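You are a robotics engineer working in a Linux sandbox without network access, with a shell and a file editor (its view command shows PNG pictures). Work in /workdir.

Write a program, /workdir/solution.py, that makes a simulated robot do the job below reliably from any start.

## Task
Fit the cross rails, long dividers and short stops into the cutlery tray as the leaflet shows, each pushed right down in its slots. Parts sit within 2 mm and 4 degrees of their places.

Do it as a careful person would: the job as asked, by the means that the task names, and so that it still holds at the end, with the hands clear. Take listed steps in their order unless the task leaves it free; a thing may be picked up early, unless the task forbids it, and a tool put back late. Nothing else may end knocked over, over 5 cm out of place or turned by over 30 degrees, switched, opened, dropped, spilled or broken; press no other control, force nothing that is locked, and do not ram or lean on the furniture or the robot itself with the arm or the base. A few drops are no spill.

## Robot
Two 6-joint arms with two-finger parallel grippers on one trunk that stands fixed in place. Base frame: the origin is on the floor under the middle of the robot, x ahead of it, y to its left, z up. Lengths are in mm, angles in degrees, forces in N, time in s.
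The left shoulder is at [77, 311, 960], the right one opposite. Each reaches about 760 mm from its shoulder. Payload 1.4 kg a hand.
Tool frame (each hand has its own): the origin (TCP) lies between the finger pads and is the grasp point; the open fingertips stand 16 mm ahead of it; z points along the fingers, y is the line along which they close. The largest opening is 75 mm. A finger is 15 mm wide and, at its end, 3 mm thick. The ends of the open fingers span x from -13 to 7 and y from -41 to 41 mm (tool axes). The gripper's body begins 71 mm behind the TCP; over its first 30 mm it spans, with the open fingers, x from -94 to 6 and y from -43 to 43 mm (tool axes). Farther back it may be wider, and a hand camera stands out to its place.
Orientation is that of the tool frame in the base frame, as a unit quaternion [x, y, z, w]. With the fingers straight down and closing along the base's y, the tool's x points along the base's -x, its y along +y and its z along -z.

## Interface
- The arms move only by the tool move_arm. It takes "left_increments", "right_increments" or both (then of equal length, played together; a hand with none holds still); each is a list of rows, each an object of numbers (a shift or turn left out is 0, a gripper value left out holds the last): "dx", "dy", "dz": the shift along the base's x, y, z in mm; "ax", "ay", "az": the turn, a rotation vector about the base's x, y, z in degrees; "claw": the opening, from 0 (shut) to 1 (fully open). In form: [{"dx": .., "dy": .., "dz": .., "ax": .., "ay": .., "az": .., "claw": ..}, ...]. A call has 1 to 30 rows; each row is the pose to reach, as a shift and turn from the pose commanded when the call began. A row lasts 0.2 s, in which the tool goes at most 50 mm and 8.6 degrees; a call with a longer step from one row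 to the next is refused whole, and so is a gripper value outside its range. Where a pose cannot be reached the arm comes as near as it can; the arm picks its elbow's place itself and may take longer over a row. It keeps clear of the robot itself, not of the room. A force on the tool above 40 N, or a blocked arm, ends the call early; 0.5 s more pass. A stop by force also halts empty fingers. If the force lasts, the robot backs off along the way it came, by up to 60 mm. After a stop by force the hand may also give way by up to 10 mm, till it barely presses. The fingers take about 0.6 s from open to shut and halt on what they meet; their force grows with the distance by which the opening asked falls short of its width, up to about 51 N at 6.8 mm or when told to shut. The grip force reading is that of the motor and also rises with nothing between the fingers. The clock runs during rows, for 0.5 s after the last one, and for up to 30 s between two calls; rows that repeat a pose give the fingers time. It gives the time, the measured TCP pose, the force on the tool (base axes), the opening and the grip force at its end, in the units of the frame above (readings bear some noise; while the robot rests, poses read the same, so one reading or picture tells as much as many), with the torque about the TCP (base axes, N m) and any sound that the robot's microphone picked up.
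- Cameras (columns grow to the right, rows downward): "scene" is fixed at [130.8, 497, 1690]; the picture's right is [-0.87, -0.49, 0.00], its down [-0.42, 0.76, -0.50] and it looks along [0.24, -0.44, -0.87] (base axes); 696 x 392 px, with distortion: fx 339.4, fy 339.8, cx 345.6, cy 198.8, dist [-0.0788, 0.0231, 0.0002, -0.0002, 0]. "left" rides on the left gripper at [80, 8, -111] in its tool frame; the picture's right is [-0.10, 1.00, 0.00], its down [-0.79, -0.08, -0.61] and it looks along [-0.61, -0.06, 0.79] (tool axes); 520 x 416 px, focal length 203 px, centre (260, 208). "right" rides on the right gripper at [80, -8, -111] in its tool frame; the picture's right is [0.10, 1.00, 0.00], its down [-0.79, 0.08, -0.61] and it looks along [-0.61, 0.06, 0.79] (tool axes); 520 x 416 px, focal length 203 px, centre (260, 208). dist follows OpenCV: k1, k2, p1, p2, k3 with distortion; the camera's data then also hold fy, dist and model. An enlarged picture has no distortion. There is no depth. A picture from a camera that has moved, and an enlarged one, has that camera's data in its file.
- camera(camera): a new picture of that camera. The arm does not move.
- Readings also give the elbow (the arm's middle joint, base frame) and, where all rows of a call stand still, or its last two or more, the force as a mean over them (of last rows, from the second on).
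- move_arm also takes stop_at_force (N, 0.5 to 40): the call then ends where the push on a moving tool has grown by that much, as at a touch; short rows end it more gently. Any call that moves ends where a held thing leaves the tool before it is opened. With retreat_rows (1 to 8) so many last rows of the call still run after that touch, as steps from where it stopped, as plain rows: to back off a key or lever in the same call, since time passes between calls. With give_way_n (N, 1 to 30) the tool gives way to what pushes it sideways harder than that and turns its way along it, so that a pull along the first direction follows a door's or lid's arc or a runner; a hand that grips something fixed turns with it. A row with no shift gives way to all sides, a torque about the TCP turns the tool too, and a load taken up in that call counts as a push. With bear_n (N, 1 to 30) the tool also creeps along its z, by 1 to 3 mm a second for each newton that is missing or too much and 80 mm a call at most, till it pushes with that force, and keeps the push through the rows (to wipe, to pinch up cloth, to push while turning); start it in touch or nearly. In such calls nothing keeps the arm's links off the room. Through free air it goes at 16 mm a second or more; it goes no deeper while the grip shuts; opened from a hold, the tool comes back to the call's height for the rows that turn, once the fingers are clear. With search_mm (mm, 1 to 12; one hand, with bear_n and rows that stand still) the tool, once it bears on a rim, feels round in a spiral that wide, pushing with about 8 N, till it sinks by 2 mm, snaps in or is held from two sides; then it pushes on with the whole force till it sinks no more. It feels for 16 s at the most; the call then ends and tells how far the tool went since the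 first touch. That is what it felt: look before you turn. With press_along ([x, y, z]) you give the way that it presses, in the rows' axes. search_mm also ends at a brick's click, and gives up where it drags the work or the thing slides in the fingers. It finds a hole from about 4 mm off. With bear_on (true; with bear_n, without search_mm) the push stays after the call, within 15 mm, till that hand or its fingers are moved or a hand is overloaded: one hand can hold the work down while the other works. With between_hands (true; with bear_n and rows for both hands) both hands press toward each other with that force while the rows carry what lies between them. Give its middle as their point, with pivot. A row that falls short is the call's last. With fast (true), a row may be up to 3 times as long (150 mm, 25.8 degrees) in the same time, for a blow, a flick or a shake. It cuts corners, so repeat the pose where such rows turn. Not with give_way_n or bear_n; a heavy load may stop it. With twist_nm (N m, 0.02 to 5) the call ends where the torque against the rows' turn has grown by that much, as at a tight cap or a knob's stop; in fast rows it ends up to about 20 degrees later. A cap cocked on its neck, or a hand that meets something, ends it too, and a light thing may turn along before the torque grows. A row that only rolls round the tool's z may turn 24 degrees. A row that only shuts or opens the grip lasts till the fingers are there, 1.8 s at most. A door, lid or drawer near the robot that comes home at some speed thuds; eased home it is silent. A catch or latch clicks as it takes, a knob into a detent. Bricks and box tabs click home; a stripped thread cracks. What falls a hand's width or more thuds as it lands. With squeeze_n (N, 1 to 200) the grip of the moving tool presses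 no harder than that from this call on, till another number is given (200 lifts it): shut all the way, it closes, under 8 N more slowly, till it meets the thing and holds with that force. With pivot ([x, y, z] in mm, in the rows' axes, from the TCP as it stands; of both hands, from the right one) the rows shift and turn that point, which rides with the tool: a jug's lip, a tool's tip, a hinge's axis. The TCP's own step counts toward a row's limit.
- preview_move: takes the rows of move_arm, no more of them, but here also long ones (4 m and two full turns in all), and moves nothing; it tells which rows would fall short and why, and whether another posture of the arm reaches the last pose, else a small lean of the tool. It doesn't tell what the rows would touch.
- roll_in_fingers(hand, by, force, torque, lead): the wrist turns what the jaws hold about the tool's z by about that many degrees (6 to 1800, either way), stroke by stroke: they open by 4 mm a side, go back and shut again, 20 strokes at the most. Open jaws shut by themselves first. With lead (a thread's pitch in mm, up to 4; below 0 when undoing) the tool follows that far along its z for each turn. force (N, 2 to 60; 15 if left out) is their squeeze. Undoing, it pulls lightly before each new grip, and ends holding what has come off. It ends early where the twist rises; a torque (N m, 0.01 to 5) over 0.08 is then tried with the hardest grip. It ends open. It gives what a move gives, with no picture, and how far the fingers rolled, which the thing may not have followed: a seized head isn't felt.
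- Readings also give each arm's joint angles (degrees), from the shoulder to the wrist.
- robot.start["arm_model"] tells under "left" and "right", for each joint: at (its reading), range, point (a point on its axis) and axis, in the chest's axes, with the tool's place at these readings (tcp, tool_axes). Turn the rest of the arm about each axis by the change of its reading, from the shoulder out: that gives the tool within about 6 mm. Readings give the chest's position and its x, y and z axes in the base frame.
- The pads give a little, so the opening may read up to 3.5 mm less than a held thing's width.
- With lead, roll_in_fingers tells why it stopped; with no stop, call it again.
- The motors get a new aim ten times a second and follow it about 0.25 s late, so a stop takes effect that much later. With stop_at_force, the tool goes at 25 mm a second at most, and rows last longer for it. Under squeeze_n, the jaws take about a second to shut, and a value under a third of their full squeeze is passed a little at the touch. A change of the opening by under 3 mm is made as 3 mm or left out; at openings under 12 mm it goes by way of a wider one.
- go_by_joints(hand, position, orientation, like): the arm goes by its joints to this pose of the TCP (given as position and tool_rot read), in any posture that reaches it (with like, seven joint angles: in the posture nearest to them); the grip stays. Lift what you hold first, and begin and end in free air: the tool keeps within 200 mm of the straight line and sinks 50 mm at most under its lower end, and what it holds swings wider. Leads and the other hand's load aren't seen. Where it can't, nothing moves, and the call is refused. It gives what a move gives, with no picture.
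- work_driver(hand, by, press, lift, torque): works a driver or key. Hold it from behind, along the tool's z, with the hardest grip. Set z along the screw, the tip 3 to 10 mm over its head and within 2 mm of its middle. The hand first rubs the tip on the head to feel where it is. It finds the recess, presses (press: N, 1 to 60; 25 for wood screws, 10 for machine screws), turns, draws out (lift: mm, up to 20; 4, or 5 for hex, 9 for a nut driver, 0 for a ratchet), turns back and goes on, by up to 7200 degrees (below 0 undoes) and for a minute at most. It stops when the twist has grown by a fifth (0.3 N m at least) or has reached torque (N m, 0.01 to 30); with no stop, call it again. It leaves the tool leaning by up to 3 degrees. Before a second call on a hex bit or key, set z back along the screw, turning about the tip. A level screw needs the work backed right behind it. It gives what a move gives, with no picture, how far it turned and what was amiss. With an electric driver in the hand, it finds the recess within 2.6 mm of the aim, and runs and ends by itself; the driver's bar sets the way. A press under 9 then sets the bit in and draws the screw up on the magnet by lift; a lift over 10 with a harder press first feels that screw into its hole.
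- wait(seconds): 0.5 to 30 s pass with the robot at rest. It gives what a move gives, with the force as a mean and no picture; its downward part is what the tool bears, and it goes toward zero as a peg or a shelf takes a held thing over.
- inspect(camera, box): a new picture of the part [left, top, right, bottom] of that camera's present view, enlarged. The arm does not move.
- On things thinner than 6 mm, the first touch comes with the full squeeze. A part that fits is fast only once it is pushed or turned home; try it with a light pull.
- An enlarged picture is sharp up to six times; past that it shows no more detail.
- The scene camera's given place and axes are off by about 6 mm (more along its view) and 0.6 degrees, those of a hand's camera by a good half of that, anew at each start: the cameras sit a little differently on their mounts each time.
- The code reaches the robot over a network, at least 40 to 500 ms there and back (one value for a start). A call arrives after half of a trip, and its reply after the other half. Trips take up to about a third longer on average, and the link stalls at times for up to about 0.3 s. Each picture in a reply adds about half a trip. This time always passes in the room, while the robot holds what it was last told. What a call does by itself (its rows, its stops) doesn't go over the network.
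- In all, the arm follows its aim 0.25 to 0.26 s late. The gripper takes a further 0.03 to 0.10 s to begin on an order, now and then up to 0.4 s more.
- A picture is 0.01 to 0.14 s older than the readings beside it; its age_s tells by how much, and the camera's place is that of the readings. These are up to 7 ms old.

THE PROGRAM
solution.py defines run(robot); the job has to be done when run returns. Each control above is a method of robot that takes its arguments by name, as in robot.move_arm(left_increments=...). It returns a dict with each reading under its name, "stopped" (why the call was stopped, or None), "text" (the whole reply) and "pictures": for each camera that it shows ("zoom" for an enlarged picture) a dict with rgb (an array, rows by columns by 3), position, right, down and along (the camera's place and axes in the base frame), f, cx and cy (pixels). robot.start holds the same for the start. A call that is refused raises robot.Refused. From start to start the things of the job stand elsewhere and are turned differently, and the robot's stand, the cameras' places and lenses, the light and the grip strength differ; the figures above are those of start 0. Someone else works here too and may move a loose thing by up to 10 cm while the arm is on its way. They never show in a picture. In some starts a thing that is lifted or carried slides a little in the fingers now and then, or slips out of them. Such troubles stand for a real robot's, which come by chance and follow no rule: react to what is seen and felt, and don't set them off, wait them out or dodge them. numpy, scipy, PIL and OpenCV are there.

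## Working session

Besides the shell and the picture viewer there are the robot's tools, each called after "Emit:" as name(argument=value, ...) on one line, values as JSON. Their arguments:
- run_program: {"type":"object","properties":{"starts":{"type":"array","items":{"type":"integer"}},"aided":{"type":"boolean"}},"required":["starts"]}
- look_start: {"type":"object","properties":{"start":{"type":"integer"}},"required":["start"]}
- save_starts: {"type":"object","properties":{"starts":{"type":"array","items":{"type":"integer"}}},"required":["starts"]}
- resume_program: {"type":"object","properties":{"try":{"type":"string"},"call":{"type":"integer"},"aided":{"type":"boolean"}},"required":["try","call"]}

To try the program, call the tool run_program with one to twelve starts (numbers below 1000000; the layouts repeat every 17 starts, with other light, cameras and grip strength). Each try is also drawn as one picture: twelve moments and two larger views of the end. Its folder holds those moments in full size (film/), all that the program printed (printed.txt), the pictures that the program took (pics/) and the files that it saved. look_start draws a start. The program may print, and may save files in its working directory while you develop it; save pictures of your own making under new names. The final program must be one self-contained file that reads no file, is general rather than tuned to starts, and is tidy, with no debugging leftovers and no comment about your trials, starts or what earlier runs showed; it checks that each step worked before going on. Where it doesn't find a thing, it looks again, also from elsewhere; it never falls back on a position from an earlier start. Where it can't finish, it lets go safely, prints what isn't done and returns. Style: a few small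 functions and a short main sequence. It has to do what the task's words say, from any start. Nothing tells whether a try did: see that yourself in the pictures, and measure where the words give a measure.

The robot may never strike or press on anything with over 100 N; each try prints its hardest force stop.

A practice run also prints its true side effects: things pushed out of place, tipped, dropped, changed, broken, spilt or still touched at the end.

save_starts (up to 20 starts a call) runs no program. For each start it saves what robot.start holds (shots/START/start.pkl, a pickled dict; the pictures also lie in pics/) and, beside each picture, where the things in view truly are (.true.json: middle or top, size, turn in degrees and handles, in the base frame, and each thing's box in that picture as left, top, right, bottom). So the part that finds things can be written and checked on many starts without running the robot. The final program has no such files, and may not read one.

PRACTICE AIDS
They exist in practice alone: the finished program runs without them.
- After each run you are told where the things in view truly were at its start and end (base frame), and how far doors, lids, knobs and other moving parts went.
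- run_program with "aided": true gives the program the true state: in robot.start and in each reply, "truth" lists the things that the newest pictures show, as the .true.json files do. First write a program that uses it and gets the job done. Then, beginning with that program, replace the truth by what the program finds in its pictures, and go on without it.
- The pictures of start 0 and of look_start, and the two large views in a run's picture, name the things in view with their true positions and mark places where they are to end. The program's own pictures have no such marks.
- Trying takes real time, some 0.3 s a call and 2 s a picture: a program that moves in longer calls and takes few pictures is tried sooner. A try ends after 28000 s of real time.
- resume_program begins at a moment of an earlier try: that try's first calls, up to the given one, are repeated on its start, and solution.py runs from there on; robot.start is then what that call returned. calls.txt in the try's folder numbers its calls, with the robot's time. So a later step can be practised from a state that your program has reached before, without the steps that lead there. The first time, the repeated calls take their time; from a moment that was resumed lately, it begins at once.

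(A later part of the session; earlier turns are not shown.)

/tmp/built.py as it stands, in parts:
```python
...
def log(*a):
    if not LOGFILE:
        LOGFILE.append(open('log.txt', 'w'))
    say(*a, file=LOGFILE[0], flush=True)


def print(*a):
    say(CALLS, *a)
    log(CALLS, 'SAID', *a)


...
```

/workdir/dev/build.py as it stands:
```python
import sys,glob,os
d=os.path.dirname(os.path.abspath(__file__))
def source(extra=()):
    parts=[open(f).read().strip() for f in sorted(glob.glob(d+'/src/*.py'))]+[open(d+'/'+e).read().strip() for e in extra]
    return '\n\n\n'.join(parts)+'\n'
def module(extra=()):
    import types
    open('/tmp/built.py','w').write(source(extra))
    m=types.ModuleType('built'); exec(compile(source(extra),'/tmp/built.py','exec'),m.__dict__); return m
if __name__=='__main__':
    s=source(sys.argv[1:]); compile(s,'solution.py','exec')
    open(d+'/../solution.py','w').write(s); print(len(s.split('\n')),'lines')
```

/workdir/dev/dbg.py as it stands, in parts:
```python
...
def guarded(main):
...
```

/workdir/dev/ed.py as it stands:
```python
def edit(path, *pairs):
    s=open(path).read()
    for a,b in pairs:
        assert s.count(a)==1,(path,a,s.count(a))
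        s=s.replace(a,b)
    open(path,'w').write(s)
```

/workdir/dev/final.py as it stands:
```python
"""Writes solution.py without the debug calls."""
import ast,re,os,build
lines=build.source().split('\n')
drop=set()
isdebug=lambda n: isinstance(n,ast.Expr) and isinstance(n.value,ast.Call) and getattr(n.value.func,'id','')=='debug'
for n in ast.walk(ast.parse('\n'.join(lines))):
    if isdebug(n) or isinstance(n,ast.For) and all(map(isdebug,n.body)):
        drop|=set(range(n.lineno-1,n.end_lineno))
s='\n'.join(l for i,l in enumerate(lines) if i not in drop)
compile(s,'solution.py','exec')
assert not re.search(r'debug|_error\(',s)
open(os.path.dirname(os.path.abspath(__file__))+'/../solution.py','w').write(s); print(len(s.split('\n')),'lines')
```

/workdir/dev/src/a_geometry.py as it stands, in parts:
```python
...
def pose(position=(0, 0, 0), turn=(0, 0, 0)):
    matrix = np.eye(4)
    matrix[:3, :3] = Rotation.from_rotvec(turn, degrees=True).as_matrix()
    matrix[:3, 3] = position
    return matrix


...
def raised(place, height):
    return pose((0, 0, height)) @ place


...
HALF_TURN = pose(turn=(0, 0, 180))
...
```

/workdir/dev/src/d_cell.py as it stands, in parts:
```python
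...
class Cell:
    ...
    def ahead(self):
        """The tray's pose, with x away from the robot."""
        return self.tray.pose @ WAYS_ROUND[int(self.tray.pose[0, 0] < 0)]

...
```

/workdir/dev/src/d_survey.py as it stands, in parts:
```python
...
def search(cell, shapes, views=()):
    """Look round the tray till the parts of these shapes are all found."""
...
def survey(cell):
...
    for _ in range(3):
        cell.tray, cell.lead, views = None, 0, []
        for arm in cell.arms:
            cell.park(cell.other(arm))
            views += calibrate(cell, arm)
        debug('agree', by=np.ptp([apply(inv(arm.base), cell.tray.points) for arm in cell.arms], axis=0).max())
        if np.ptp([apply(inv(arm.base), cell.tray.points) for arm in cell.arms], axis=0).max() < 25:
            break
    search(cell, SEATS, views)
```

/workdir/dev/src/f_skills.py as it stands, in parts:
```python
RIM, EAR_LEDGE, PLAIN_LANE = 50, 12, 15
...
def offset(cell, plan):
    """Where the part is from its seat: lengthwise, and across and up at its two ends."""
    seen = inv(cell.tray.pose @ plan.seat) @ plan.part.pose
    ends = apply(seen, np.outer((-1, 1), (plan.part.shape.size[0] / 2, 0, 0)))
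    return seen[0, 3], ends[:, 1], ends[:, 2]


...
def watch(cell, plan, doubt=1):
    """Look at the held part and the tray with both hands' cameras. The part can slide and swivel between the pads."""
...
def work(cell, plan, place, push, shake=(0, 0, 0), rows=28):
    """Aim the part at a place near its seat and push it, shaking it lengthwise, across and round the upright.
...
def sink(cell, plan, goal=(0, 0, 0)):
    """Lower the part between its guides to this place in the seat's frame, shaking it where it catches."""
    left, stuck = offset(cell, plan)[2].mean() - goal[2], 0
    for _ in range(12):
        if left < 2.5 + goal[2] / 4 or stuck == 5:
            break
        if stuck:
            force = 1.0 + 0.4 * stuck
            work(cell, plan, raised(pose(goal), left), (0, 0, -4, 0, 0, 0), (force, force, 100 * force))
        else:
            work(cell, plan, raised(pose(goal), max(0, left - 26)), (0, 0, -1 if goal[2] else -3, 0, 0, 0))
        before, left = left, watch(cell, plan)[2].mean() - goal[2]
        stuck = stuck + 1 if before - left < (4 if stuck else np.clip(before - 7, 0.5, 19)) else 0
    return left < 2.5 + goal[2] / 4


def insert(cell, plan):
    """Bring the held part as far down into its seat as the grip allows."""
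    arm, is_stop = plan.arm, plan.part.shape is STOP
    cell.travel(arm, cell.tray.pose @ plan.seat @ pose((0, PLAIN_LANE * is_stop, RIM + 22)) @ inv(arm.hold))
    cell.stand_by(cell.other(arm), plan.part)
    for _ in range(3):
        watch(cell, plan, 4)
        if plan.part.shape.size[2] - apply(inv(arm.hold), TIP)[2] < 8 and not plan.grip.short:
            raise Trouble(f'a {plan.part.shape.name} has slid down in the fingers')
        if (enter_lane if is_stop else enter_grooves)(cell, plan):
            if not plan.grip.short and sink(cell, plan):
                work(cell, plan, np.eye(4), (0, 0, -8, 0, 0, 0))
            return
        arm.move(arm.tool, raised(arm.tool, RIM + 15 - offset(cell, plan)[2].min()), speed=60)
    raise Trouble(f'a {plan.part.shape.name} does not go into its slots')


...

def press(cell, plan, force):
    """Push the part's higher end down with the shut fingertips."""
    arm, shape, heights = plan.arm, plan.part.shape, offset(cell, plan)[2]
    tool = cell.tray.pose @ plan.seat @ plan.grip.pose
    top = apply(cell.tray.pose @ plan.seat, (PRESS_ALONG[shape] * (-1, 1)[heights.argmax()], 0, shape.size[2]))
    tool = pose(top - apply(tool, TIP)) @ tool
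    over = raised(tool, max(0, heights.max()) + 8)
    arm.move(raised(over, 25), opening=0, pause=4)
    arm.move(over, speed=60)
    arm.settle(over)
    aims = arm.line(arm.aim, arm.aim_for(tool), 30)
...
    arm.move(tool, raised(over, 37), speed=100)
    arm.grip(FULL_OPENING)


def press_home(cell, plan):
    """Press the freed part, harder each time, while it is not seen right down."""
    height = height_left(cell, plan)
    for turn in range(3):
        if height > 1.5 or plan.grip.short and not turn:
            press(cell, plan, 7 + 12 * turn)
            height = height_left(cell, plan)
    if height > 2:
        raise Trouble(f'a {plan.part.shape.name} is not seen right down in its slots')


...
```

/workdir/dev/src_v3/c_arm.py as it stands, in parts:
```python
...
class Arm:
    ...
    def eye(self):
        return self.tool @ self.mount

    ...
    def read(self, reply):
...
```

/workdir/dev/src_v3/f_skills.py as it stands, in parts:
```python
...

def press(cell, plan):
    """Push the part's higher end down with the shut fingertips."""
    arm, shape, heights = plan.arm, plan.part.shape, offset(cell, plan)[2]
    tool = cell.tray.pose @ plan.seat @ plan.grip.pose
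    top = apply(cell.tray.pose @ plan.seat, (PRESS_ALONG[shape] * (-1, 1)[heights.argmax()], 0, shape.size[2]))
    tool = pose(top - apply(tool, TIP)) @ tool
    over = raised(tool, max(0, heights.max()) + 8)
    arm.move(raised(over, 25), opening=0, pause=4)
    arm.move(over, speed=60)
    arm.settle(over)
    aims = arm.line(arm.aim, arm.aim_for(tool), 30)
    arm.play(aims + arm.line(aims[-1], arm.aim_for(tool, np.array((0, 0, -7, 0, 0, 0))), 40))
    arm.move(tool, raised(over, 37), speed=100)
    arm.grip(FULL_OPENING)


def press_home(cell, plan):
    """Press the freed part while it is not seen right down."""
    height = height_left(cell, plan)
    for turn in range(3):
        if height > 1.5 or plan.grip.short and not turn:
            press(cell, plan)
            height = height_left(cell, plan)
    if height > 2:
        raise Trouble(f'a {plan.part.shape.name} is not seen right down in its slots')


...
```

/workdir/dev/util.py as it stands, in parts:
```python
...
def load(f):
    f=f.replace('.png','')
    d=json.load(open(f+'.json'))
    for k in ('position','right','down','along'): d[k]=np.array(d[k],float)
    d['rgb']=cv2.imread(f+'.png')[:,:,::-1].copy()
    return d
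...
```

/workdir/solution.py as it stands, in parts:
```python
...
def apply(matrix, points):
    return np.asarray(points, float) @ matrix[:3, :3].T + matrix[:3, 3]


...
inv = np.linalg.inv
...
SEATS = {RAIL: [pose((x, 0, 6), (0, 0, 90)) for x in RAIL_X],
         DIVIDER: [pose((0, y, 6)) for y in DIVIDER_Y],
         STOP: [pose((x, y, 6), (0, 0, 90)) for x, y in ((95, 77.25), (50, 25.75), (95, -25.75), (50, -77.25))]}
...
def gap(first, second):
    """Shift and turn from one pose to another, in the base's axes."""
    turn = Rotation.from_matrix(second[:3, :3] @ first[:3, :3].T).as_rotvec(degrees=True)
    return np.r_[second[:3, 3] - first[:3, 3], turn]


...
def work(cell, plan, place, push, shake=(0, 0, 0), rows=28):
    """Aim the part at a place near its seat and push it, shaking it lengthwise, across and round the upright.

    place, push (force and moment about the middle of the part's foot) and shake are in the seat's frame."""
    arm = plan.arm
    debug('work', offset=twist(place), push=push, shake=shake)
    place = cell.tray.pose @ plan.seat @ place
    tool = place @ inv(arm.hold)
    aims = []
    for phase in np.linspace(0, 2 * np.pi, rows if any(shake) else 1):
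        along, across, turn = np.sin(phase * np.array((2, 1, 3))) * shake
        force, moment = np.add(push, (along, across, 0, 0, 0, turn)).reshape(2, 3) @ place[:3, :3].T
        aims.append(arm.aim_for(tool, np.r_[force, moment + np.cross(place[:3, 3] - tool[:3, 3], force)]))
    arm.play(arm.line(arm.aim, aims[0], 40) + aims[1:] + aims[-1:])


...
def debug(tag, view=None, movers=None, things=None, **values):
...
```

Emit:
resume_program(try="039_start262", call=108)

```text
start 262: the program ran to its end; ended at 356 s after 62 calls; force stops 0; side effects: none; picture: runs/041_start262/film.png
truly, at the start (base frame, mm): cutlery tray middle [545.0, 35.0, 768.0], turned -90.0 degrees; cross rail middle [545.0, -120.0, 756.0], turned 0.0 degrees; cross rail middle [545.0, -160.0, 756.0], turned 0.0 degrees; long divider middle [545.0, -200.0, 770.0], turned -90.0 degrees; long divider middle [545.0, -240.0, 770.0], turned -90.0 degrees; long divider middle [545.0, -280.0, 770.0], turned -90.0 degrees; short stop middle [463.0, 207.0, 770.0], turned -90.0 degrees; short stop middle [518.0, 207.0, 770.0], turned -90.0 degrees; short stop middle [573.0, 207.0, 770.0], turned -90.0 degrees; short stop middle [628.0, 207.0, 770.0], turned -90.0 degrees; brown mailer right front ear middle [409.0, 410.0, 741.0], turned to -0.0 degrees (shut 90.0, open 0.0); brown mailer front wall middle [408.0, 520.0, 741.0], turned to 0.0 degrees (shut 90.0, open 0.0); brown mailer left front ear middle [409.0, 630.0, 741.0], turned to -0.0 degrees (shut 90.0, open 0.0); brown mailer middle [495.0, 520.0, 741.0], turned -90.0 degrees; brown mailer right outer wall middle [495.0, 401.0, 741.0], turned to -0.0 degrees (shut 90.0, open 0.0); brown mailer right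 wall top middle [495.0, 367.0, 741.0], turned to 0.0 degrees (shut 90.0, open 0.0)
truly, at the end (base frame, mm): cutlery tray middle [544.0, 36.0, 768.0], turned -90.0 degrees; cross rail middle [545.0, -120.0, 756.0], turned 0.0 degrees; cross rail middle [455.0, 36.0, 768.0], turned 90.0 degrees; long divider middle [545.0, -200.0, 770.0], turned -90.0 degrees; long divider middle [545.0, -240.0, 770.0], turned -90.0 degrees; long divider middle [545.0, -280.0, 770.0], turned -90.0 degrees; short stop middle [463.0, 207.0, 770.0], turned -90.0 degrees; short stop middle [518.0, 207.0, 770.0], turned -90.0 degrees; short stop middle [573.0, 207.0, 770.0], turned -90.0 degrees; short stop middle [628.0, 207.0, 770.0], turned -90.0 degrees; brown mailer right front ear middle [409.0, 410.0, 741.0], turned to -0.0 degrees (shut 90.0, open 0.0); brown mailer front wall middle [408.0, 520.0, 741.0], turned to 0.0 degrees (shut 90.0, open 0.0); brown mailer right outer wall middle [495.0, 401.0, 741.0], turned to -0.0 degrees (shut 90.0, open 0.0); brown mailer right wall top middle [495.0, 367.0, 741.0], turned to 0.0 degrees (shut 90.0, open 0.0); brown mailer left front ear middle [409.0, 630.0, 741.0], turned to -0.0 degrees (shut 90.0, open 0.0); brown mailer middle [495.0, 520.0, 741.0], turned -90.0 degrees
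truly, parts that move: brown mailer right front ear turns from 90 (shut) to 0 (open) degrees: -0 at the start, -0 to -0 on the way, -0 at the end; brown mailer front wall turns from 90 (shut) to 0 (open) degrees: 0 at the start, 0 to 0 on the way, 0 at the end; brown mailer left front ear turns from 90 (shut) to 0 (open) degrees: -0 at the start, -0 to -0 on the way, -0 at the end; brown mailer right outer wall turns from 90 (shut) to 0 (open) degrees: -0 at the start, -0 to -0 on the way, -0 at the end; brown mailer right wall top turns from 90 (shut) to 0 (open) degrees: 0 at the start, 0 to 0 on the way, 0 at the end; brown mailer right inner wall turns from 90 (shut) to 0 (open) degrees: 0 at the start, 0 to 0 on the way, 0 at the end; brown mailer right back ear turns from 90 (shut) to 0 (open) degrees: 0 at the start, 0 to 0 on the way, 0 at the end; brown mailer right lid wing turns from 90 (shut) to 0 (open) degrees: 0 at the start, 0 to 0 on the way, 0 at the end
[60] Stopped: a cross rail is not seen right down in its slots.
[62] Not fitted: 2 cross rail, 3 long divider, 4 short stop
```

```bash
cd /workdir; grep -E "state|NOTE" runs/041_start262/log.txt | cut -c1-200; python3 - <<'E'
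import pickle,numpy as np
np.set_printoptions(precision=1,suppress=True,linewidth=200)
for c,side,before,aims,reading,j,F,w in pickle.load(open('/workdir/runs/041_start262/log.pkl','rb')):
    if c>28 and abs(F[2])>4: print(c,side,len(aims),aims[-1][:3,3],reading[:3,3],F,w)
E
```

```text
[31] state x=0.19 y=[-0.2 -0.4] h=[-0. 24.] home=0.84 err=0
[42] state x=0.17 y=[-0.2 -0.3] h=[ 0.1 23.9] home=0.85 err=0
[51] state x=0.23 y=[-0.5 -0.2] h=[-0.3 22.8] home=0.88 err=0
[56] NOTE stopped in row 29 (left hand): the arm was blocked (hand on something outside); the commanded pose is now the measured one ['stops so far: 1', 'stopped in row 29 (left hand): the arm was blo
[57] NOTE None ['stops so far: 1']
[58] NOTE None ['stops so far: 1']
[60] state x=0.24 y=[-0.2 -0.2] h=[ 0.2 21. ] home=0.94 err=0
[61] NOTE None ['stops so far: 1']
[62] NOTE None ['stops so far: 1']
38 left 14 [437.8 100.5 766.5] [451.6  92.2 803.9] [-1.9  0.2 12.8] 0.0
47 left 21 [416.6 110.3 731.4] [451.6  93.9 800. ] [-0.1 -0.1 26.2] 0.0
56 left 29 [394.4 117.8 696.4] [452.6  95.  803. ] [ 1.8 -1.8  5.3] 0.0
```

```bash
cd /workdir/dev; cp src_v3/f_skills.py src/f_skills.py; python3 - <<'E'
from ed import edit
edit('src/f_skills.py',
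("def press(cell, plan):","def press(cell, plan, force):"),
("np.array((0, 0, -7, 0, 0, 0))","np.array((0, 0, -force, 0, 0, 0))"),
('''    """Press the freed part while it is not seen right down."""''','''    """Press the freed part, harder each time, while it is not seen right down."""'''),
("            press(cell, plan)\n","            press(cell, plan, 7 + 6 * turn)\n"),
('''    """Lower the part between its guides to this place in the seat's frame, shaking it where it catches."""
    left, stuck = offset(cell, plan)[2].mean() - goal[2], 0
    for _ in range(12):
        if left < 2.5 + goal[2] / 4 or stuck == 5:
            break
        if stuck:
''','''    """Lower the part between its guides to this place in the seat's frame, shaking it where it catches.

    The first steps are short and count from the higher end: a part wedges if its other end runs far ahead."""
    left, stuck = offset(cell, plan)[2].max() - goal[2], 0
    for _ in range(14):
        if left < 2.5 + goal[2] / 4 or stuck == 5:
            break
        step = 12 if left > 27 else left
        if stuck:
'''),
("raised(pose(goal), max(0, left - 26))","raised(pose(goal), left - step)"),
("watch(cell, plan)[2].mean() - goal[2]","watch(cell, plan)[2].max() - goal[2]"),
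("np.clip(before - 7, 0.5, 19)","max(0.5, step - 7)"),
("""                work(cell, plan, np.eye(4), (0, 0, -8, 0, 0, 0))
            return
""","""                work(cell, plan, np.eye(4), (0, 0, -8, 0, 0, 0))
            if offset(cell, plan)[2].max() < RIM - 20:
                return
"""))
E
cat > exp12.py <<'E'
_locate = locate_tray


def locate_tray(view):
    seen = _locate(view)
    if seen is not None and not FLIPPED:
        FLIPPED.append(1)
        return seen @ HALF_TURN
    return seen


FLIPPED = []
run = guarded(run)
E
python3 build.py dbg.py exp12.py
```

```text
1857 lines
```

Emit:
run_program(starts=[264,262,265,266,267,269], aided=true)

```text
start 264: the program ran to its end; ended at 1013 s after 501 calls; force stops 0; side effects: none; picture: runs/042_start264/film.png
truly, at the start (base frame, mm): cutlery tray middle [345.0, -165.0, 768.0], turned -90.0 degrees; cross rail middle [345.0, -320.0, 756.0], turned 0.0 degrees; cross rail middle [329.0, -360.0, 756.0], turned 0.0 degrees; long divider middle [345.0, -400.0, 770.0], turned -90.0 degrees; long divider middle [345.0, -440.0, 770.0], turned -90.0 degrees; long divider middle [386.0, -504.0, 765.0], turned -91.0 degrees; short stop middle [263.0, 7.0, 770.0], turned -90.0 degrees; short stop middle [318.0, 7.0, 770.0], turned -90.0 degrees; short stop middle [373.0, 7.0, 770.0], turned -90.0 degrees; short stop middle [428.0, 7.0, 770.0], turned -90.0 degrees; brown mailer right inner wall middle [295.0, 134.0, 741.0], turned to 0.0 degrees (shut 90.0, open 0.0); brown mailer right wall top middle [295.0, 167.0, 741.0], turned to 0.0 degrees (shut 90.0, open 0.0); brown mailer right outer wall middle [295.0, 201.0, 741.0], turned to -0.0 degrees (shut 90.0, open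 0.0); brown mailer right front ear middle [209.0, 210.0, 741.0], turned to -0.0 degrees (shut 90.0, open 0.0); brown mailer right back ear middle [381.0, 210.0, 741.0], turned to 0.0 degrees (shut 90.0, open 0.0); brown mailer right lid wing middle [468.0, 220.0, 741.0], turned to 0.0 degrees (shut 90.0, open 0.0)
truly, at the end (base frame, mm): cutlery tray middle [345.0, -165.0, 768.0], turned -90.0 degrees; cross rail middle [255.0, -165.0, 757.0], turned 90.0 degrees; cross rail middle [335.0, -165.0, 757.0], turned 90.0 degrees; long divider middle [345.0, -113.0, 771.0], turned -90.0 degrees; long divider middle [344.0, -165.0, 771.0], turned -90.0 degrees; long divider middle [345.0, -216.0, 771.0], turned -90.0 degrees; short stop middle [394.0, -242.0, 771.0], turned -90.0 degrees; short stop middle [395.0, -139.0, 771.0], turned -90.0 degrees; short stop middle [439.0, -191.0, 771.0], turned -90.0 degrees; short stop middle [440.0, -88.0, 771.0], turned -89.0 degrees; brown mailer left outer wall middle [295.0, 439.0, 741.0], turned to -0.0 degrees (shut 90.0, open 0.0); brown mailer left inner wall middle [295.0, 506.0, 741.0], turned to 0.0 degrees (shut 90.0, open 0.0); brown mailer left back ear middle [381.0, 430.0, 741.0], turned to 0.0 degrees (shut 90.0, open 0.0); brown mailer middle [295.0, 320.0, 741.0], turned -90.0 degrees; brown mailer back wall middle [382.0, 320.0, 741.0], turned to -0.0 degrees (shut 90.0, open 0.0); brown mailer left lid wing middle [468.0, 419.0, 741.0], turned to 0.0 degrees (shut 90.0, open 0.0)
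truly, parts that move: brown mailer right inner wall turns from 90 (shut) to 0 (open) degrees: 0 at the start, 0 to 0 on the way, 0 at the end; brown mailer right wall top turns from 90 (shut) to 0 (open) degrees: 0 at the start, 0 to 0 on the way, 0 at the end; brown mailer right outer wall turns from 90 (shut) to 0 (open) degrees: -0 at the start, -0 to -0 on the way, -0 at the end; brown mailer right front ear turns from 90 (shut) to 0 (open) degrees: -0 at the start, -0 to -0 on the way, -0 at the end; brown mailer right back ear turns from 90 (shut) to 0 (open) degrees: 0 at the start, 0 to 0 on the way, 0 at the end; brown mailer right lid wing turns from 90 (shut) to 0 (open) degrees: 0 at the start, 0 to 0 on the way, 0 at the end; brown mailer back wall turns from 90 (shut) to 0 (open) degrees: -0 at the start, -0 to -0 on the way, -0 at the end; brown mailer left outer wall turns from 90 (shut) to 0 (open) degrees: -0 at the start, -0 to -0 on the way, -0 at the end
[501] All nine parts are seated.

start 262: the program ran to its end; ended at 771 s after 536 calls; force stops 0; side effects: none; picture: runs/042_start262/film.png
truly, at the start (base frame, mm): cutlery tray middle [545.0, 35.0, 768.0], turned -90.0 degrees; cross rail middle [545.0, -120.0, 756.0], turned 0.0 degrees; cross rail middle [545.0, -160.0, 756.0], turned 0.0 degrees; long divider middle [545.0, -200.0, 770.0], turned -90.0 degrees; long divider middle [545.0, -240.0, 770.0], turned -90.0 degrees; long divider middle [545.0, -280.0, 770.0], turned -90.0 degrees; short stop middle [463.0, 207.0, 770.0], turned -90.0 degrees; short stop middle [518.0, 207.0, 770.0], turned -90.0 degrees; short stop middle [573.0, 207.0, 770.0], turned -90.0 degrees; short stop middle [628.0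, 207.0, 770.0], turned -90.0 degrees; brown mailer right front ear middle [409.0, 410.0, 741.0], turned to -0.0 degrees (shut 90.0, open 0.0); brown mailer front wall middle [408.0, 520.0, 741.0], turned to 0.0 degrees (shut 90.0, open 0.0); brown mailer left front ear middle [409.0, 630.0, 741.0], turned to -0.0 degrees (shut 90.0, open 0.0); brown mailer middle [495.0, 520.0, 741.0], turned -90.0 degrees; brown mailer right outer wall middle [495.0, 401.0, 741.0], turned to -0.0 degrees (shut 90.0, open 0.0); brown mailer right wall top middle [495.0, 367.0, 741.0], turned to 0.0 degrees (shut 90.0, open 0.0)
truly, at the end (base frame, mm): cutlery tray middle [543.0, 39.0, 768.0], turned -90.0 degrees; cross rail middle [533.0, 39.0, 757.0], turned 90.0 degrees; cross rail middle [453.0, 39.0, 757.0], turned 90.0 degrees; long divider middle [543.0, 91.0, 771.0], turned -90.0 degrees; long divider middle [543.0, 40.0, 771.0], turned -90.0 degrees; long divider middle [543.0, -12.0, 771.0], turned -90.0 degrees; short stop middle [593.0, -38.0, 771.0], turned -89.0 degrees; short stop middle [638.0, 117.0, 772.0], turned -90.0 degrees; short stop middle [638.0, 14.0, 771.0], turned -90.0 degrees; short stop middle [593.0, 66.0, 771.0], turned -90.0 degrees; brown mailer right front ear middle [409.0, 410.0, 741.0], turned to -0.0 degrees (shut 90.0, open 0.0); brown mailer front wall middle [408.0, 520.0, 741.0], turned to 0.0 degrees (shut 90.0, open 0.0); brown mailer right outer wall middle [495.0, 401.0, 741.0], turned to -0.0 degrees (shut 90.0, open 0.0); brown mailer right wall top middle [495.0, 367.0, 741.0], turned to 0.0 degrees (shut 90.0, open 0.0); brown mailer left front ear middle [409.0, 630.0, 741.0], turned to -0.0 degrees (shut 90.0, open 0.0);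 brown mailer middle [495.0, 520.0, 741.0], turned -90.0 degrees
truly, parts that move: brown mailer right front ear turns from 90 (shut) to 0 (open) degrees: -0 at the start, -0 to -0 on the way, -0 at the end; brown mailer front wall turns from 90 (shut) to 0 (open) degrees: 0 at the start, 0 to 0 on the way, 0 at the end; brown mailer left front ear turns from 90 (shut) to 0 (open) degrees: -0 at the start, -0 to -0 on the way, -0 at the end; brown mailer right outer wall turns from 90 (shut) to 0 (open) degrees: -0 at the start, -0 to -0 on the way, -0 at the end; brown mailer right wall top turns from 90 (shut) to 0 (open) degrees: 0 at the start, 0 to 0 on the way, 0 at the end; brown mailer right inner wall turns from 90 (shut) to 0 (open) degrees: 0 at the start, 0 to 0 on the way, 0 at the end; brown mailer right back ear turns from 90 (shut) to 0 (open) degrees: 0 at the start, 0 to 0 on the way, 0 at the end; brown mailer right lid wing turns from 90 (shut) to 0 (open) degrees: 0 at the start, 0 to 0 on the way, 0 at the end
[536] All nine parts are seated.

start 265: the program ran to its end; ended at 704 s after 436 calls; force stops 0; side effects: none; picture: runs/042_start265/film.png
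truly, at the start (base frame, mm): cutlery tray middle [445.0, 35.0, 768.0], turned -90.0 degrees; cross rail middle [445.0, -120.0, 756.0], turned 0.0 degrees; cross rail middle [445.0, -160.0, 756.0], turned 0.0 degrees; long divider middle [445.0, -200.0, 770.0], turned -90.0 degrees; long divider middle [445.0, -240.0, 770.0], turned -90.0 degrees; long divider middle [462.0, -307.0, 765.0], turned -90.0 degrees; short stop middle [363.0, 207.0, 770.0], turned -90.0 degrees; short stop middle [418.0, 207.0, 770.0], turned -90.0 degrees; short stop middle [473.0, 207.0, 770.0], turned -90.0 degrees; short stop middle [528.0, 207.0, 770.0], turned -90.0 degrees; brown mailer right inner wall middle [395.0, 334.0, 741.0], turned to 0.0 degrees (shut 90.0, open 0.0); brown mailer right wall top middle [395.0, 367.0, 741.0], turned to 0.0 degrees (shut 90.0, open 0.0); brown mailer right front ear middle [309.0, 410.0, 741.0], turned to -0.0 degrees (shut 90.0, open 0.0); brown mailer right outer wall middle [395.0, 401.0, 741.0], turned to -0.0 degrees (shut 90.0, open 0.0); brown mailer right back ear middle [481.0, 410.0, 741.0], turned to 0.0 degrees (shut 90.0, open 0.0); brown mailer front wall middle [308.0, 520.0, 741.0], turned to 0.0 degrees (shut 90.0, open 0.0)
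truly, at the end (base frame, mm): cutlery tray middle [445.0, 35.0, 768.0], turned -90.0 degrees; cross rail middle [355.0, 35.0, 757.0], turned 90.0 degrees; cross rail middle [435.0, 35.0, 757.0], turned 90.0 degrees; long divider middle [444.0, 35.0, 771.0], turned -90.0 degrees; long divider middle [444.0, 87.0, 771.0], turned -90.0 degrees; long divider middle [445.0, -17.0, 771.0], turned -90.0 degrees; short stop middle [495.0, -43.0, 771.0], turned -91.0 degrees; short stop middle [539.0, 9.0, 772.0], turned -90.0 degrees; short stop middle [494.0, 61.0, 771.0], turned -90.0 degrees; short stop middle [540.0, 112.0, 771.0], turned -90.0 degrees
truly, parts that move: brown mailer right inner wall turns from 90 (shut) to 0 (open) degrees: 0 at the start, 0 to 0 on the way, 0 at the end; brown mailer right wall top turns from 90 (shut) to 0 (open) degrees: 0 at the start, 0 to 0 on the way, 0 at the end; brown mailer right front ear turns from 90 (shut) to 0 (open) degrees: -0 at the start, -0 to -0 on the way, -0 at the end; brown mailer right outer wall turns from 90 (shut) to 0 (open) degrees: -0 at the start, -0 to -0 on the way, -0 at the end; brown mailer right back ear turns from 90 (shut) to 0 (open) degrees: 0 at the start, 0 to 0 on the way, 0 at the end; brown mailer front wall turns from 90 (shut) to 0 (open) degrees: 0 at the start, 0 to 0 on the way, 0 at the end; brown mailer right lid wing turns from 90 (shut) to 0 (open) degrees: 0 at the start, 0 to 0 on the way, 0 at the end; brown mailer back wall turns from 90 (shut) to 0 (open) degrees: -0 at the start, -0 to -0 on the way, -0 at the end
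[436] All nine parts are seated.

start 266: the program ran to its end; ended at 874 s after 486 calls; force stops 0; side effects: none; picture: runs/042_start266/film.png
truly, at the start (base frame, mm): cutlery tray middle [445.0, 35.0, 768.0], turned -90.0 degrees; cross rail middle [445.0, -120.0, 756.0], turned 0.0 degrees; cross rail middle [445.0, -160.0, 756.0], turned 0.0 degrees; long divider middle [445.0, -200.0, 770.0], turned -90.0 degrees; long divider middle [445.0, -240.0, 770.0], turned -90.0 degrees; long divider middle [445.0, -280.0, 770.0], turned -90.0 degrees; short stop middle [363.0, 207.0, 770.0], turned -90.0 degrees; short stop middle [418.0, 207.0, 770.0], turned -90.0 degrees; short stop middle [473.0, 207.0, 770.0], turned -90.0 degrees; short stop middle [528.0, 207.0, 770.0], turned -90.0 degrees; brown mailer right inner wall middle [395.0, 334.0, 741.0], turned to 0.0 degrees (shut 90.0, open 0.0); brown mailer right wall top middle [395.0, 367.0, 741.0], turned to 0.0 degrees (shut 90.0, open 0.0); brown mailer right outer wall middle [395.0, 401.0, 741.0], turned to -0.0 degrees (shut 90.0, open 0.0); brown mailer right front ear middle [309.0, 410.0, 741.0], turned to -0.0 degrees (shut 90.0, open 0.0); brown mailer right back ear middle [481.0, 410.0, 741.0], turned to 0.0 degrees (shut 90.0, open 0.0); brown mailer right lid wing middle [568.0, 420.0, 741.0], turned to 0.0 degrees (shut 90.0, open 0.0)
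truly, at the end (base frame, mm): cutlery tray middle [445.0, 35.0, 768.0], turned -90.0 degrees; cross rail middle [435.0, 35.0, 757.0], turned 90.0 degrees; cross rail middle [355.0, 35.0, 757.0], turned 90.0 degrees; long divider middle [445.0, 87.0, 771.0], turned -90.0 degrees; long divider middle [446.0, 35.0, 771.0], turned -90.0 degrees; long divider middle [445.0, -16.0, 771.0], turned -90.0 degrees; short stop middle [495.0, -43.0, 772.0], turned -90.0 degrees; short stop middle [495.0, 61.0, 772.0], turned -89.0 degrees; short stop middle [540.0, 10.0, 772.0], turned -90.0 degrees; short stop middle [540.0, 112.0, 771.0], turned -90.0 degrees; brown mailer right front ear middle [309.0, 410.0, 741.0], turned to -0.0 degrees (shut 90.0, open 0.0); brown mailer right outer wall middle [395.0, 401.0, 741.0], turned to -0.0 degrees (shut 90.0, open 0.0); brown mailer right wall top middle [395.0, 367.0, 741.0], turned to 0.0 degrees (shut 90.0, open 0.0); brown mailer right inner wall middle [395.0, 334.0, 741.0], turned to 0.0 degrees (shut 90.0, open 0.0); brown mailer middle [395.0, 520.0, 741.0], turned -90.0 degrees; brown mailer right back ear middle [481.0, 410.0, 741.0], turned to 0.0 degrees (shut 90.0, open 0.0)
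truly, parts that move: brown mailer right inner wall turns from 90 (shut) to 0 (open) degrees: 0 at the start, 0 to 0 on the way, 0 at the end; brown mailer right wall top turns from 90 (shut) to 0 (open) degrees: 0 at the start, 0 to 0 on the way, 0 at the end; brown mailer right outer wall turns from 90 (shut) to 0 (open) degrees: -0 at the start, -0 to -0 on the way, -0 at the end; brown mailer right front ear turns from 90 (shut) to 0 (open) degrees: -0 at the start, -0 to -0 on the way, -0 at the end; brown mailer right back ear turns from 90 (shut) to 0 (open) degrees: 0 at the start, 0 to 0 on the way, 0 at the end; brown mailer right lid wing turns from 90 (shut) to 0 (open) degrees: 0 at the start, 0 to 0 on the way, 0 at the end; brown mailer front wall turns from 90 (shut) to 0 (open) degrees: 0 at the start, 0 to 0 on the way, 0 at the end
[486] All nine parts are seated.

start 267: the program ran to its end; ended at 692 s after 466 calls; force stops 0; side effects: none; picture: runs/042_start267/film.png
truly, at the start (base frame, mm): cutlery tray middle [345.0, -165.0, 768.0], turned -90.0 degrees; cross rail middle [345.0, -320.0, 756.0], turned 0.0 degrees; cross rail middle [345.0, -360.0, 756.0], turned 0.0 degrees; long divider middle [345.0, -400.0, 770.0], turned -90.0 degrees; long divider middle [345.0, -440.0, 770.0], turned -90.0 degrees; long divider middle [384.0, -501.0, 765.0], turned -86.0 degrees; short stop middle [263.0, 7.0, 770.0], turned -90.0 degrees; short stop middle [318.0, 7.0, 770.0], turned -90.0 degrees; short stop middle [373.0, 7.0, 770.0], turned -90.0 degrees; short stop middle [428.0, 7.0, 770.0], turned -90.0 degrees; brown mailer middle [295.0, 320.0, 741.0], turned -90.0 degrees; brown mailer back wall middle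 [382.0, 320.0, 741.0], turned to -0.0 degrees (shut 90.0, open 0.0); brown mailer left outer wall middle [295.0, 439.0, 741.0], turned to -0.0 degrees (shut 90.0, open 0.0); brown mailer left back ear middle [381.0, 430.0, 741.0], turned to 0.0 degrees (shut 90.0, open 0.0); brown mailer front wall middle [208.0, 320.0, 741.0], turned to 0.0 degrees (shut 90.0, open 0.0); brown mailer left wall top middle [295.0, 473.0, 741.0], turned to 0.0 degrees (shut 90.0, open 0.0)
truly, at the end (base frame, mm): cutlery tray middle [345.0, -165.0, 768.0], turned -90.0 degrees; cross rail middle [335.0, -165.0, 757.0], turned 90.0 degrees; cross rail middle [255.0, -166.0, 757.0], turned 90.0 degrees; long divider middle [345.0, -165.0, 771.0], turned -90.0 degrees; long divider middle [345.0, -114.0, 771.0], turned -90.0 degrees; long divider middle [345.0, -216.0, 771.0], turned -90.0 degrees; short stop middle [394.0, -140.0, 771.0], turned -90.0 degrees; short stop middle [395.0, -242.0, 771.0], turned -90.0 degrees; short stop middle [440.0, -191.0, 771.0], turned -90.0 degrees; short stop middle [439.0, -88.0, 771.0], turned -90.0 degrees; brown mailer left outer wall middle [295.0, 439.0, 741.0], turned to -0.0 degrees (shut 90.0, open 0.0); brown mailer left front ear middle [209.0, 430.0, 741.0], turned to -0.0 degrees (shut 90.0, open 0.0); brown mailer left wall top middle [295.0, 473.0, 741.0], turned to 0.0 degrees (shut 90.0, open 0.0); brown mailer middle [295.0, 320.0, 741.0], turned -90.0 degrees; brown mailer left inner wall middle [295.0, 506.0, 741.0], turned to 0.0 degrees (shut 90.0, open 0.0); brown mailer front wall middle [208.0, 320.0, 741.0], turned to 0.0 degrees (shut 90.0, open 0.0)
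truly, parts that move: brown mailer back wall turns from 90 (shut) to 0 (open) degrees: -0 at the start, -0 to -0 on the way, -0 at the end; brown mailer left outer wall turns from 90 (shut) to 0 (open) degrees: -0 at the start, -0 to -0 on the way, -0 at the end; brown mailer left back ear turns from 90 (shut) to 0 (open) degrees: 0 at the start, 0 to 0 on the way, 0 at the end; brown mailer front wall turns from 90 (shut) to 0 (open) degrees: 0 at the start, 0 to 0 on the way, 0 at the end; brown mailer left wall top turns from 90 (shut) to 0 (open) degrees: 0 at the start, 0 to 0 on the way, 0 at the end; brown mailer right outer wall turns from 90 (shut) to 0 (open) degrees: -0 at the start, -0 to -0 on the way, -0 at the end; brown mailer right wall top turns from 90 (shut) to 0 (open) degrees: 0 at the start, 0 to 0 on the way, 0 at the end; brown mailer right back ear turns from 90 (shut) to 0 (open) degrees: 0 at the start, 0 to 0 on the way, 0 at the end
[466] All nine parts are seated.

start 269: the program ran to its end; ended at 800 s after 531 calls; force stops 0; side effects: none; picture: runs/042_start269/film.png
truly, at the start (base frame, mm): cutlery tray middle [545.0, 35.0, 768.0], turned -90.0 degrees; cross rail middle [545.0, -120.0, 756.0], turned 0.0 degrees; cross rail middle [545.0, -160.0, 756.0], turned 0.0 degrees; long divider middle [545.0, -200.0, 770.0], turned -90.0 degrees; long divider middle [545.0, -240.0, 770.0], turned -90.0 degrees; long divider middle [547.0, -304.0, 765.0], turned -90.0 degrees; short stop middle [463.0, 207.0, 770.0], turned -90.0 degrees; short stop middle [518.0, 207.0, 770.0], turned -90.0 degrees; short stop middle [573.0, 207.0, 770.0], turned -90.0 degrees; short stop middle [628.0, 207.0,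 770.0], turned -90.0 degrees; brown mailer front wall middle [408.0, 520.0, 741.0], turned to 0.0 degrees (shut 90.0, open 0.0); brown mailer right front ear middle [409.0, 410.0, 741.0], turned to -0.0 degrees (shut 90.0, open 0.0); brown mailer left front ear middle [409.0, 630.0, 741.0], turned to -0.0 degrees (shut 90.0, open 0.0); brown mailer middle [495.0, 520.0, 741.0], turned -90.0 degrees; brown mailer right outer wall middle [495.0, 401.0, 741.0], turned to -0.0 degrees (shut 90.0, open 0.0); brown mailer right wall top middle [495.0, 367.0, 741.0], turned to 0.0 degrees (shut 90.0, open 0.0)
truly, at the end (base frame, mm): cutlery tray middle [539.0, 37.0, 768.0], turned -89.0 degrees; cross rail middle [529.0, 37.0, 757.0], turned 91.0 degrees; cross rail middle [449.0, 37.0, 757.0], turned 91.0 degrees; long divider middle [538.0, 89.0, 771.0], turned -89.0 degrees; long divider middle [538.0, 38.0, 771.0], turned -89.0 degrees; long divider middle [539.0, -14.0, 771.0], turned -89.0 degrees; short stop middle [588.0, 64.0, 771.0], turned -90.0 degrees; short stop middle [634.0, 116.0, 771.0], turned -90.0 degrees; short stop middle [634.0, 13.0, 771.0], turned -89.0 degrees; short stop middle [590.0, -39.0, 771.0], turned -89.0 degrees; brown mailer right outer wall middle [495.0, 401.0, 741.0], turned to -0.0 degrees (shut 90.0, open 0.0); brown mailer right wall top middle [495.0, 367.0, 741.0], turned to 0.0 degrees (shut 90.0, open 0.0); brown mailer right inner wall middle [495.0, 334.0, 741.0], turned to 0.0 degrees (shut 90.0, open 0.0); brown mailer right back ear middle [581.0, 410.0, 741.0], turned to 0.0 degrees (shut 90.0, open 0.0)
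truly, parts that move: brown mailer front wall turns from 90 (shut) to 0 (open) degrees: 0 at the start, 0 to 0 on the way, 0 at the end; brown mailer right front ear turns from 90 (shut) to 0 (open) degrees: -0 at the start, -0 to -0 on the way, -0 at the end; brown mailer left front ear turns from 90 (shut) to 0 (open) degrees: -0 at the start, -0 to -0 on the way, -0 at the end; brown mailer right outer wall turns from 90 (shut) to 0 (open) degrees: -0 at the start, -0 to -0 on the way, -0 at the end; brown mailer right wall top turns from 90 (shut) to 0 (open) degrees: 0 at the start, 0 to 0 on the way, 0 at the end; brown mailer right inner wall turns from 90 (shut) to 0 (open) degrees: 0 at the start, 0 to 0 on the way, 0 at the end; brown mailer right back ear turns from 90 (shut) to 0 (open) degrees: 0 at the start, 0 to 0 on the way, 0 at the end; brown mailer right lid wing turns from 90 (shut) to 0 (open) degrees: 0 at the start, 0 to 0 on the way, 0 at the end
[317] Trying again: a short stop slipped out of the fingers.
[531] All nine parts are seated.
```

```bash
cd /workdir; for d in runs/042*; do echo $d; grep -E " vote| agree" $d/log.txt | sed 's/.*shares=//; s/.*agree/agree/' | tr '\n' ';' | cut -c1-260; echo; done
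cat > /tmp/sinks.py <<'E'
import sys,re,numpy as np
for f in sys.argv[1:]:
    print(f.split('/')[-2])
    for block in open(f).read().split('=====')[1:]:
        name=re.search(r'name=(\w+ \w+)',block)[1]
        seq=[]
        for l in block.split('\n'):
            if ' state ' in l:
                h=np.array(re.search(r'h=\[(.*?)\]',l)[1].split(),float)
                if h.min()<53: seq.append(('H' if 'home' in l else '')+'%d/%d'%tuple(np.round(h)))
            elif ' work ' in l and not re.search(r'shake=\[0 0 0\]',l): seq.append('~')
        if name!='short stop' or len(seq)>13: print('  ',name[:5],' '.join(seq))
E
python3 /tmp/sinks.py runs/042*/log.txt
```

```text
runs/042_start262
[0.8 1. ] lead=-0.1;[0.9 0.8] lead=0.2;[0.9 0.8] lead=0.3;[0.9 0.8] lead=0.4;[0.8 0.7] lead=0.5;[0.9 0.8] lead=0.6;[0.9 0.8] lead=0.7;[0.8 0.7] lead=0.8;agree by=15.82;

runs/042_start264
[0.9 0.8] lead=0.1;[0.9 0.8] lead=0.2;[0.8 0.7] lead=0.3;[0.9 0.7] lead=0.4;[0.9 0.8] lead=0.49;[0.9 0.8] lead=0.59;[1.  0.8] lead=0.69;[0.9 0.8] lead=0.79;agree by=9.55;

runs/042_start265
[0.8 1. ] lead=-0.1;[0.9 0.8] lead=0.2;[0.9 0.8] lead=0.3;[0.9 0.8] lead=0.4;[1.  0.8] lead=0.5;[0.9 0.8] lead=0.6;[0.9 0.8] lead=0.7;[0.9 0.8] lead=0.8;agree by=9.04;

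runs/042_start266
[0.6 0.9] lead=-0.1;[1.  0.8] lead=0.2;[0.9 0.8] lead=0.3;[0.9 0.8] lead=0.4;[1.  0.8] lead=0.5;[0.9 0.8] lead=0.6;[0.9 0.8] lead=0.7;[0.9 0.8] lead=0.8;agree by=30.87;[0.9 0.7] lead=0.1;[1.  0.8] lead=0.2;[0.9 0.8] lead=0.3;[0.9 0.8] lead=0.4;[1.  0.8] lead=0

runs/042_start267
[0.8 0.9] lead=-0.1;[0.9 0.7] lead=0.2;[0.9 0.7] lead=0.3;[0.9 0.7] lead=0.4;[0.9 0.7] lead=0.5;[0.9 0.7] lead=0.6;[0.9 0.7] lead=0.7;[0.9 0.8] lead=0.8;agree by=22.53;

runs/042_start269
[0.8 0.9] lead=-0.1;[0.9 0.8] lead=0.2;[0.9 0.7] lead=0.3;[0.9 0.8] lead=0.4;[0.9 0.8] lead=0.5;[0.8 0.7] lead=0.6;[0.9 0.8] lead=0.7;[0.9 0.8] lead=0.8;agree by=15.49;

042_start262
   cross 53/53 46/44 29/27 13/10 1/-2 H-1/0
   cross 47/47 ~ 40/46 41/46 ~ 30/22 9/8 0/-2 H0/0
   long  51/52 48/45 ~ 34/21 15/7 0/0 H0/0
   long  43/38 24/20 0/-1 H0/0
   long  45/39 29/24 12/8 0/-1 H0/0
042_start264
   cross 49/49 ~ 42/48 ~ 41/46 33/34 21/21 0/0 H0/0
   cross 48/49 ~ 41/45 30/32 18/19 0/1 H0/0
   long  47/47 ~ 39/42 28/27 14/13 0/0 H0/0
   long  47/48 ~ 40/42 29/28 16/13 0/0 H-1/0
   long  49/48 ~ 45/48 ~ 45/47 48/30 ~ 44/42 32/30 19/17 0/0 H0/0
042_start265
   cross 47/44 30/28 14/12 1/-1 H0/0
   cross 48/46 ~ 38/30 19/15 0/0 H0/0
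   long  45/40 27/23 0/0 H0/0
   long  43/40 26/23 0/0 H0/0
   long  48/48 ~ 35/38 21/21 0/0 H0/0
042_start266
   cross 48/49 ~ 35/38 20/21 0/0 H-1/0
   cross 52/53 48/48 ~ 35/38 20/22 0/0 H-1/0
   long  42/39 25/21 0/0 H0/0
   long  45/43 27/24 11/7 0/0 H0/0
   long  44/40 28/24 12/9 0/-1 H0/0
042_start267
   cross 49/50 ~ 42/47 ~ 40/46 31/34 20/21 1/2 H0/0
   cross 49/48 ~ 41/46 30/31 16/17 0/0 H0/0
   long  47/46 33/30 19/15 0/0 H0/0
   long  49/48 ~ 41/44 31/29 19/17 0/0 H0/0
   long  48/49 ~ 41/44 30/30 17/16 0/0 H0/0
042_start269
   cross 44/43 28/28 12/10 0/-1 H-1/0
   cross 48/48 ~ 31/33 14/14 -1/-2 H0/0
   long  41/36 24/20 0/0 H0/0
   long  42/38 24/20 0/0 H0/0
   long  43/39 26/23 0/0 H0/0
```

```bash
cd /workdir/dev; python3 - <<'E'
from ed import edit
edit('src/d_survey.py',('''    """Calibrate the arms, anew if they do not agree on where the tray stands, and find the parts."""
    for _ in range(3):
        cell.tray, cell.lead, views = None, 0, []
''','''    """Calibrate the arms and find the parts, anew if the tray was moved meanwhile."""
    for _ in range(3):
        cell.tray, cell.lead, cell.loose, views = None, 0, [], []
'''),
('''        debug('agree', by=np.ptp([apply(inv(arm.base), cell.tray.points) for arm in cell.arms], axis=0).max())
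        if np.ptp([apply(inv(arm.base), cell.tray.points) for arm in cell.arms], axis=0).max() < 25:
            break
    search(cell, SEATS, views)
''','''        place = cell.tray.pose
        search(cell, SEATS, views)
        if np.abs(gap(place, cell.tray.pose)).max() < 10:
            return
'''))
E
python3 final.py; cp ../solution.py final_v4.txt; diff final_v3.txt final_v4.txt; python3 -m pyflakes ../solution.py 2>&1 | head
```

```text
1630 lines
3a4
> from copy import copy
392c393,407
<     return best_fit([best, fitted(best.pose @ HALF_TURN)]).pose if best.share > 0.72 else None
---
>     if best.share > 0.5:
>         best = best_fit([best, fitted(best.pose @ HALF_TURN)])
>     return best.pose if best.share > 0.72 else None
> 
> 
> def locate_eye(view, fitted, things, doubt):
>     """The pose from which the fitted things look as in the view, whose own pose is off by up to doubt degrees."""
>     view, stride, spread = copy(view), np.degrees(3 / view.focal), np.array((2, 2, 2, 0.5, 0.5, 0.5)) * doubt
>     lattice = (0, 0, 4 * doubt, doubt + 0.5, doubt + 0.5, doubt - 1), (1, 1, 15, stride, stride, 2.5)
>     share, motion = match([view], fitted, things, view.eye, spread, *lattice)
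>     if share > 0.4:
>         view.eye = inv(motion) @ view.eye
>         share, motion = match([view], fitted, things, view.eye, spread)
>         view.eye = inv(motion) @ view.eye
>     return Fit(share, view.eye)
743c758
<         self.tray, self.loose, self.done, self.missed = None, [], [], []
---
>         self.tray, self.lead, self.loose, self.done, self.missed = None, 0, [], [], []
828,834c843
<         stride, spread = np.degrees(3 / view.focal), np.array((2, 2, 2, 0.5, 0.5, 0.5)) * doubt
<         lattice = (0, 0, 4 * doubt, doubt + 0.5, doubt + 0.5, doubt - 1), (1, 1, 15, stride, stride, 2.5)
<         share, motion = match([view], self.fitted, self.things, view.eye, spread, *lattice)
<         if share > 0.4:
<             view.eye = inv(motion) @ view.eye
<             share, motion = match([view], self.fitted, self.things, view.eye, spread)
<             view.eye = inv(motion) @ view.eye
---
>         share, view.eye = locate_eye(view, self.fitted, self.things, doubt)
839a849,856
>     def face_tray(self, view):
>         """Let the view vote on which way round the empty tray stands; lead is that of the present way."""
>         trays = [Thing(TRAY, self.tray.pose @ way) for way in WAYS_ROUND]
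>         shares = [locate_eye(view, [tray], [tray], 5).share for tray in trays]
>         self.lead += np.clip(shares[0] - shares[1], -0.1, 0.1) * (max(shares) > 0.68)
>         if self.lead < 0:
>             self.tray, self.lead = trays[1], -self.lead
> 
926a944
>         cell.face_tray(view)
935c953
<             sightings = [find_tray(cell, arm)]
---
>             sightings, views = [find_tray(cell, arm)], []
1038,1042c1056,1065
<     views = []
<     for arm in cell.arms:
<         cell.park(cell.other(arm))
<         views += calibrate(cell, arm)
<     search(cell, SEATS, views)
---
>     """Calibrate the arms and find the parts, anew if the tray was moved meanwhile."""
>     for _ in range(3):
>         cell.tray, cell.lead, cell.loose, views = None, 0, [], []
>         for arm in cell.arms:
>             cell.park(cell.other(arm))
>             views += calibrate(cell, arm)
>         place = cell.tray.pose
>         search(cell, SEATS, views)
>         if np.abs(gap(place, cell.tray.pose)).max() < 10:
>             return
1412,1414c1435,1439
<     """Lower the part between its guides to this place in the seat's frame, shaking it where it catches."""
<     left, stuck = offset(cell, plan)[2].mean() - goal[2], 0
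<     for _ in range(12):
---
>     """Lower the part between its guides to this place in the seat's frame, shaking it where it catches.
> 
>     The first steps are short and count from the higher end: a part wedges if its other end runs far ahead."""
>     left, stuck = offset(cell, plan)[2].max() - goal[2], 0
>     for _ in range(14):
1416a1442
>         step = 12 if left > 27 else left
1421,1423c1447,1449
<             work(cell, plan, raised(pose(goal), max(0, left - 26)), (0, 0, -1 if goal[2] else -3, 0, 0, 0))
<         before, left = left, watch(cell, plan)[2].mean() - goal[2]
<         stuck = stuck + 1 if before - left < (4 if stuck else np.clip(before - 7, 0.5, 19)) else 0
---
>             work(cell, plan, raised(pose(goal), left - step), (0, 0, -1 if goal[2] else -3, 0, 0, 0))
>         before, left = left, watch(cell, plan)[2].max() - goal[2]
>         stuck = stuck + 1 if before - left < (4 if stuck else max(0.5, step - 7)) else 0
1439c1465,1466
<             return
---
>             if offset(cell, plan)[2].max() < RIM - 20:
>                 return
1472c1499
< def press(cell, plan):
---
> def press(cell, plan, force):
1483c1510
<     arm.play(aims + arm.line(aims[-1], arm.aim_for(tool, np.array((0, 0, -7, 0, 0, 0))), 40))
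---
>     arm.play(aims + arm.line(aims[-1], arm.aim_for(tool, np.array((0, 0, -force, 0, 0, 0))), 40))
1489c1516
<     """Press the freed part while it is not seen right down."""
---
>     """Press the freed part, harder each time, while it is not seen right down."""
1493c1520
<             press(cell, plan)
---
>             press(cell, plan, 7 + 6 * turn)
python3.13: No module named pyflakes
```

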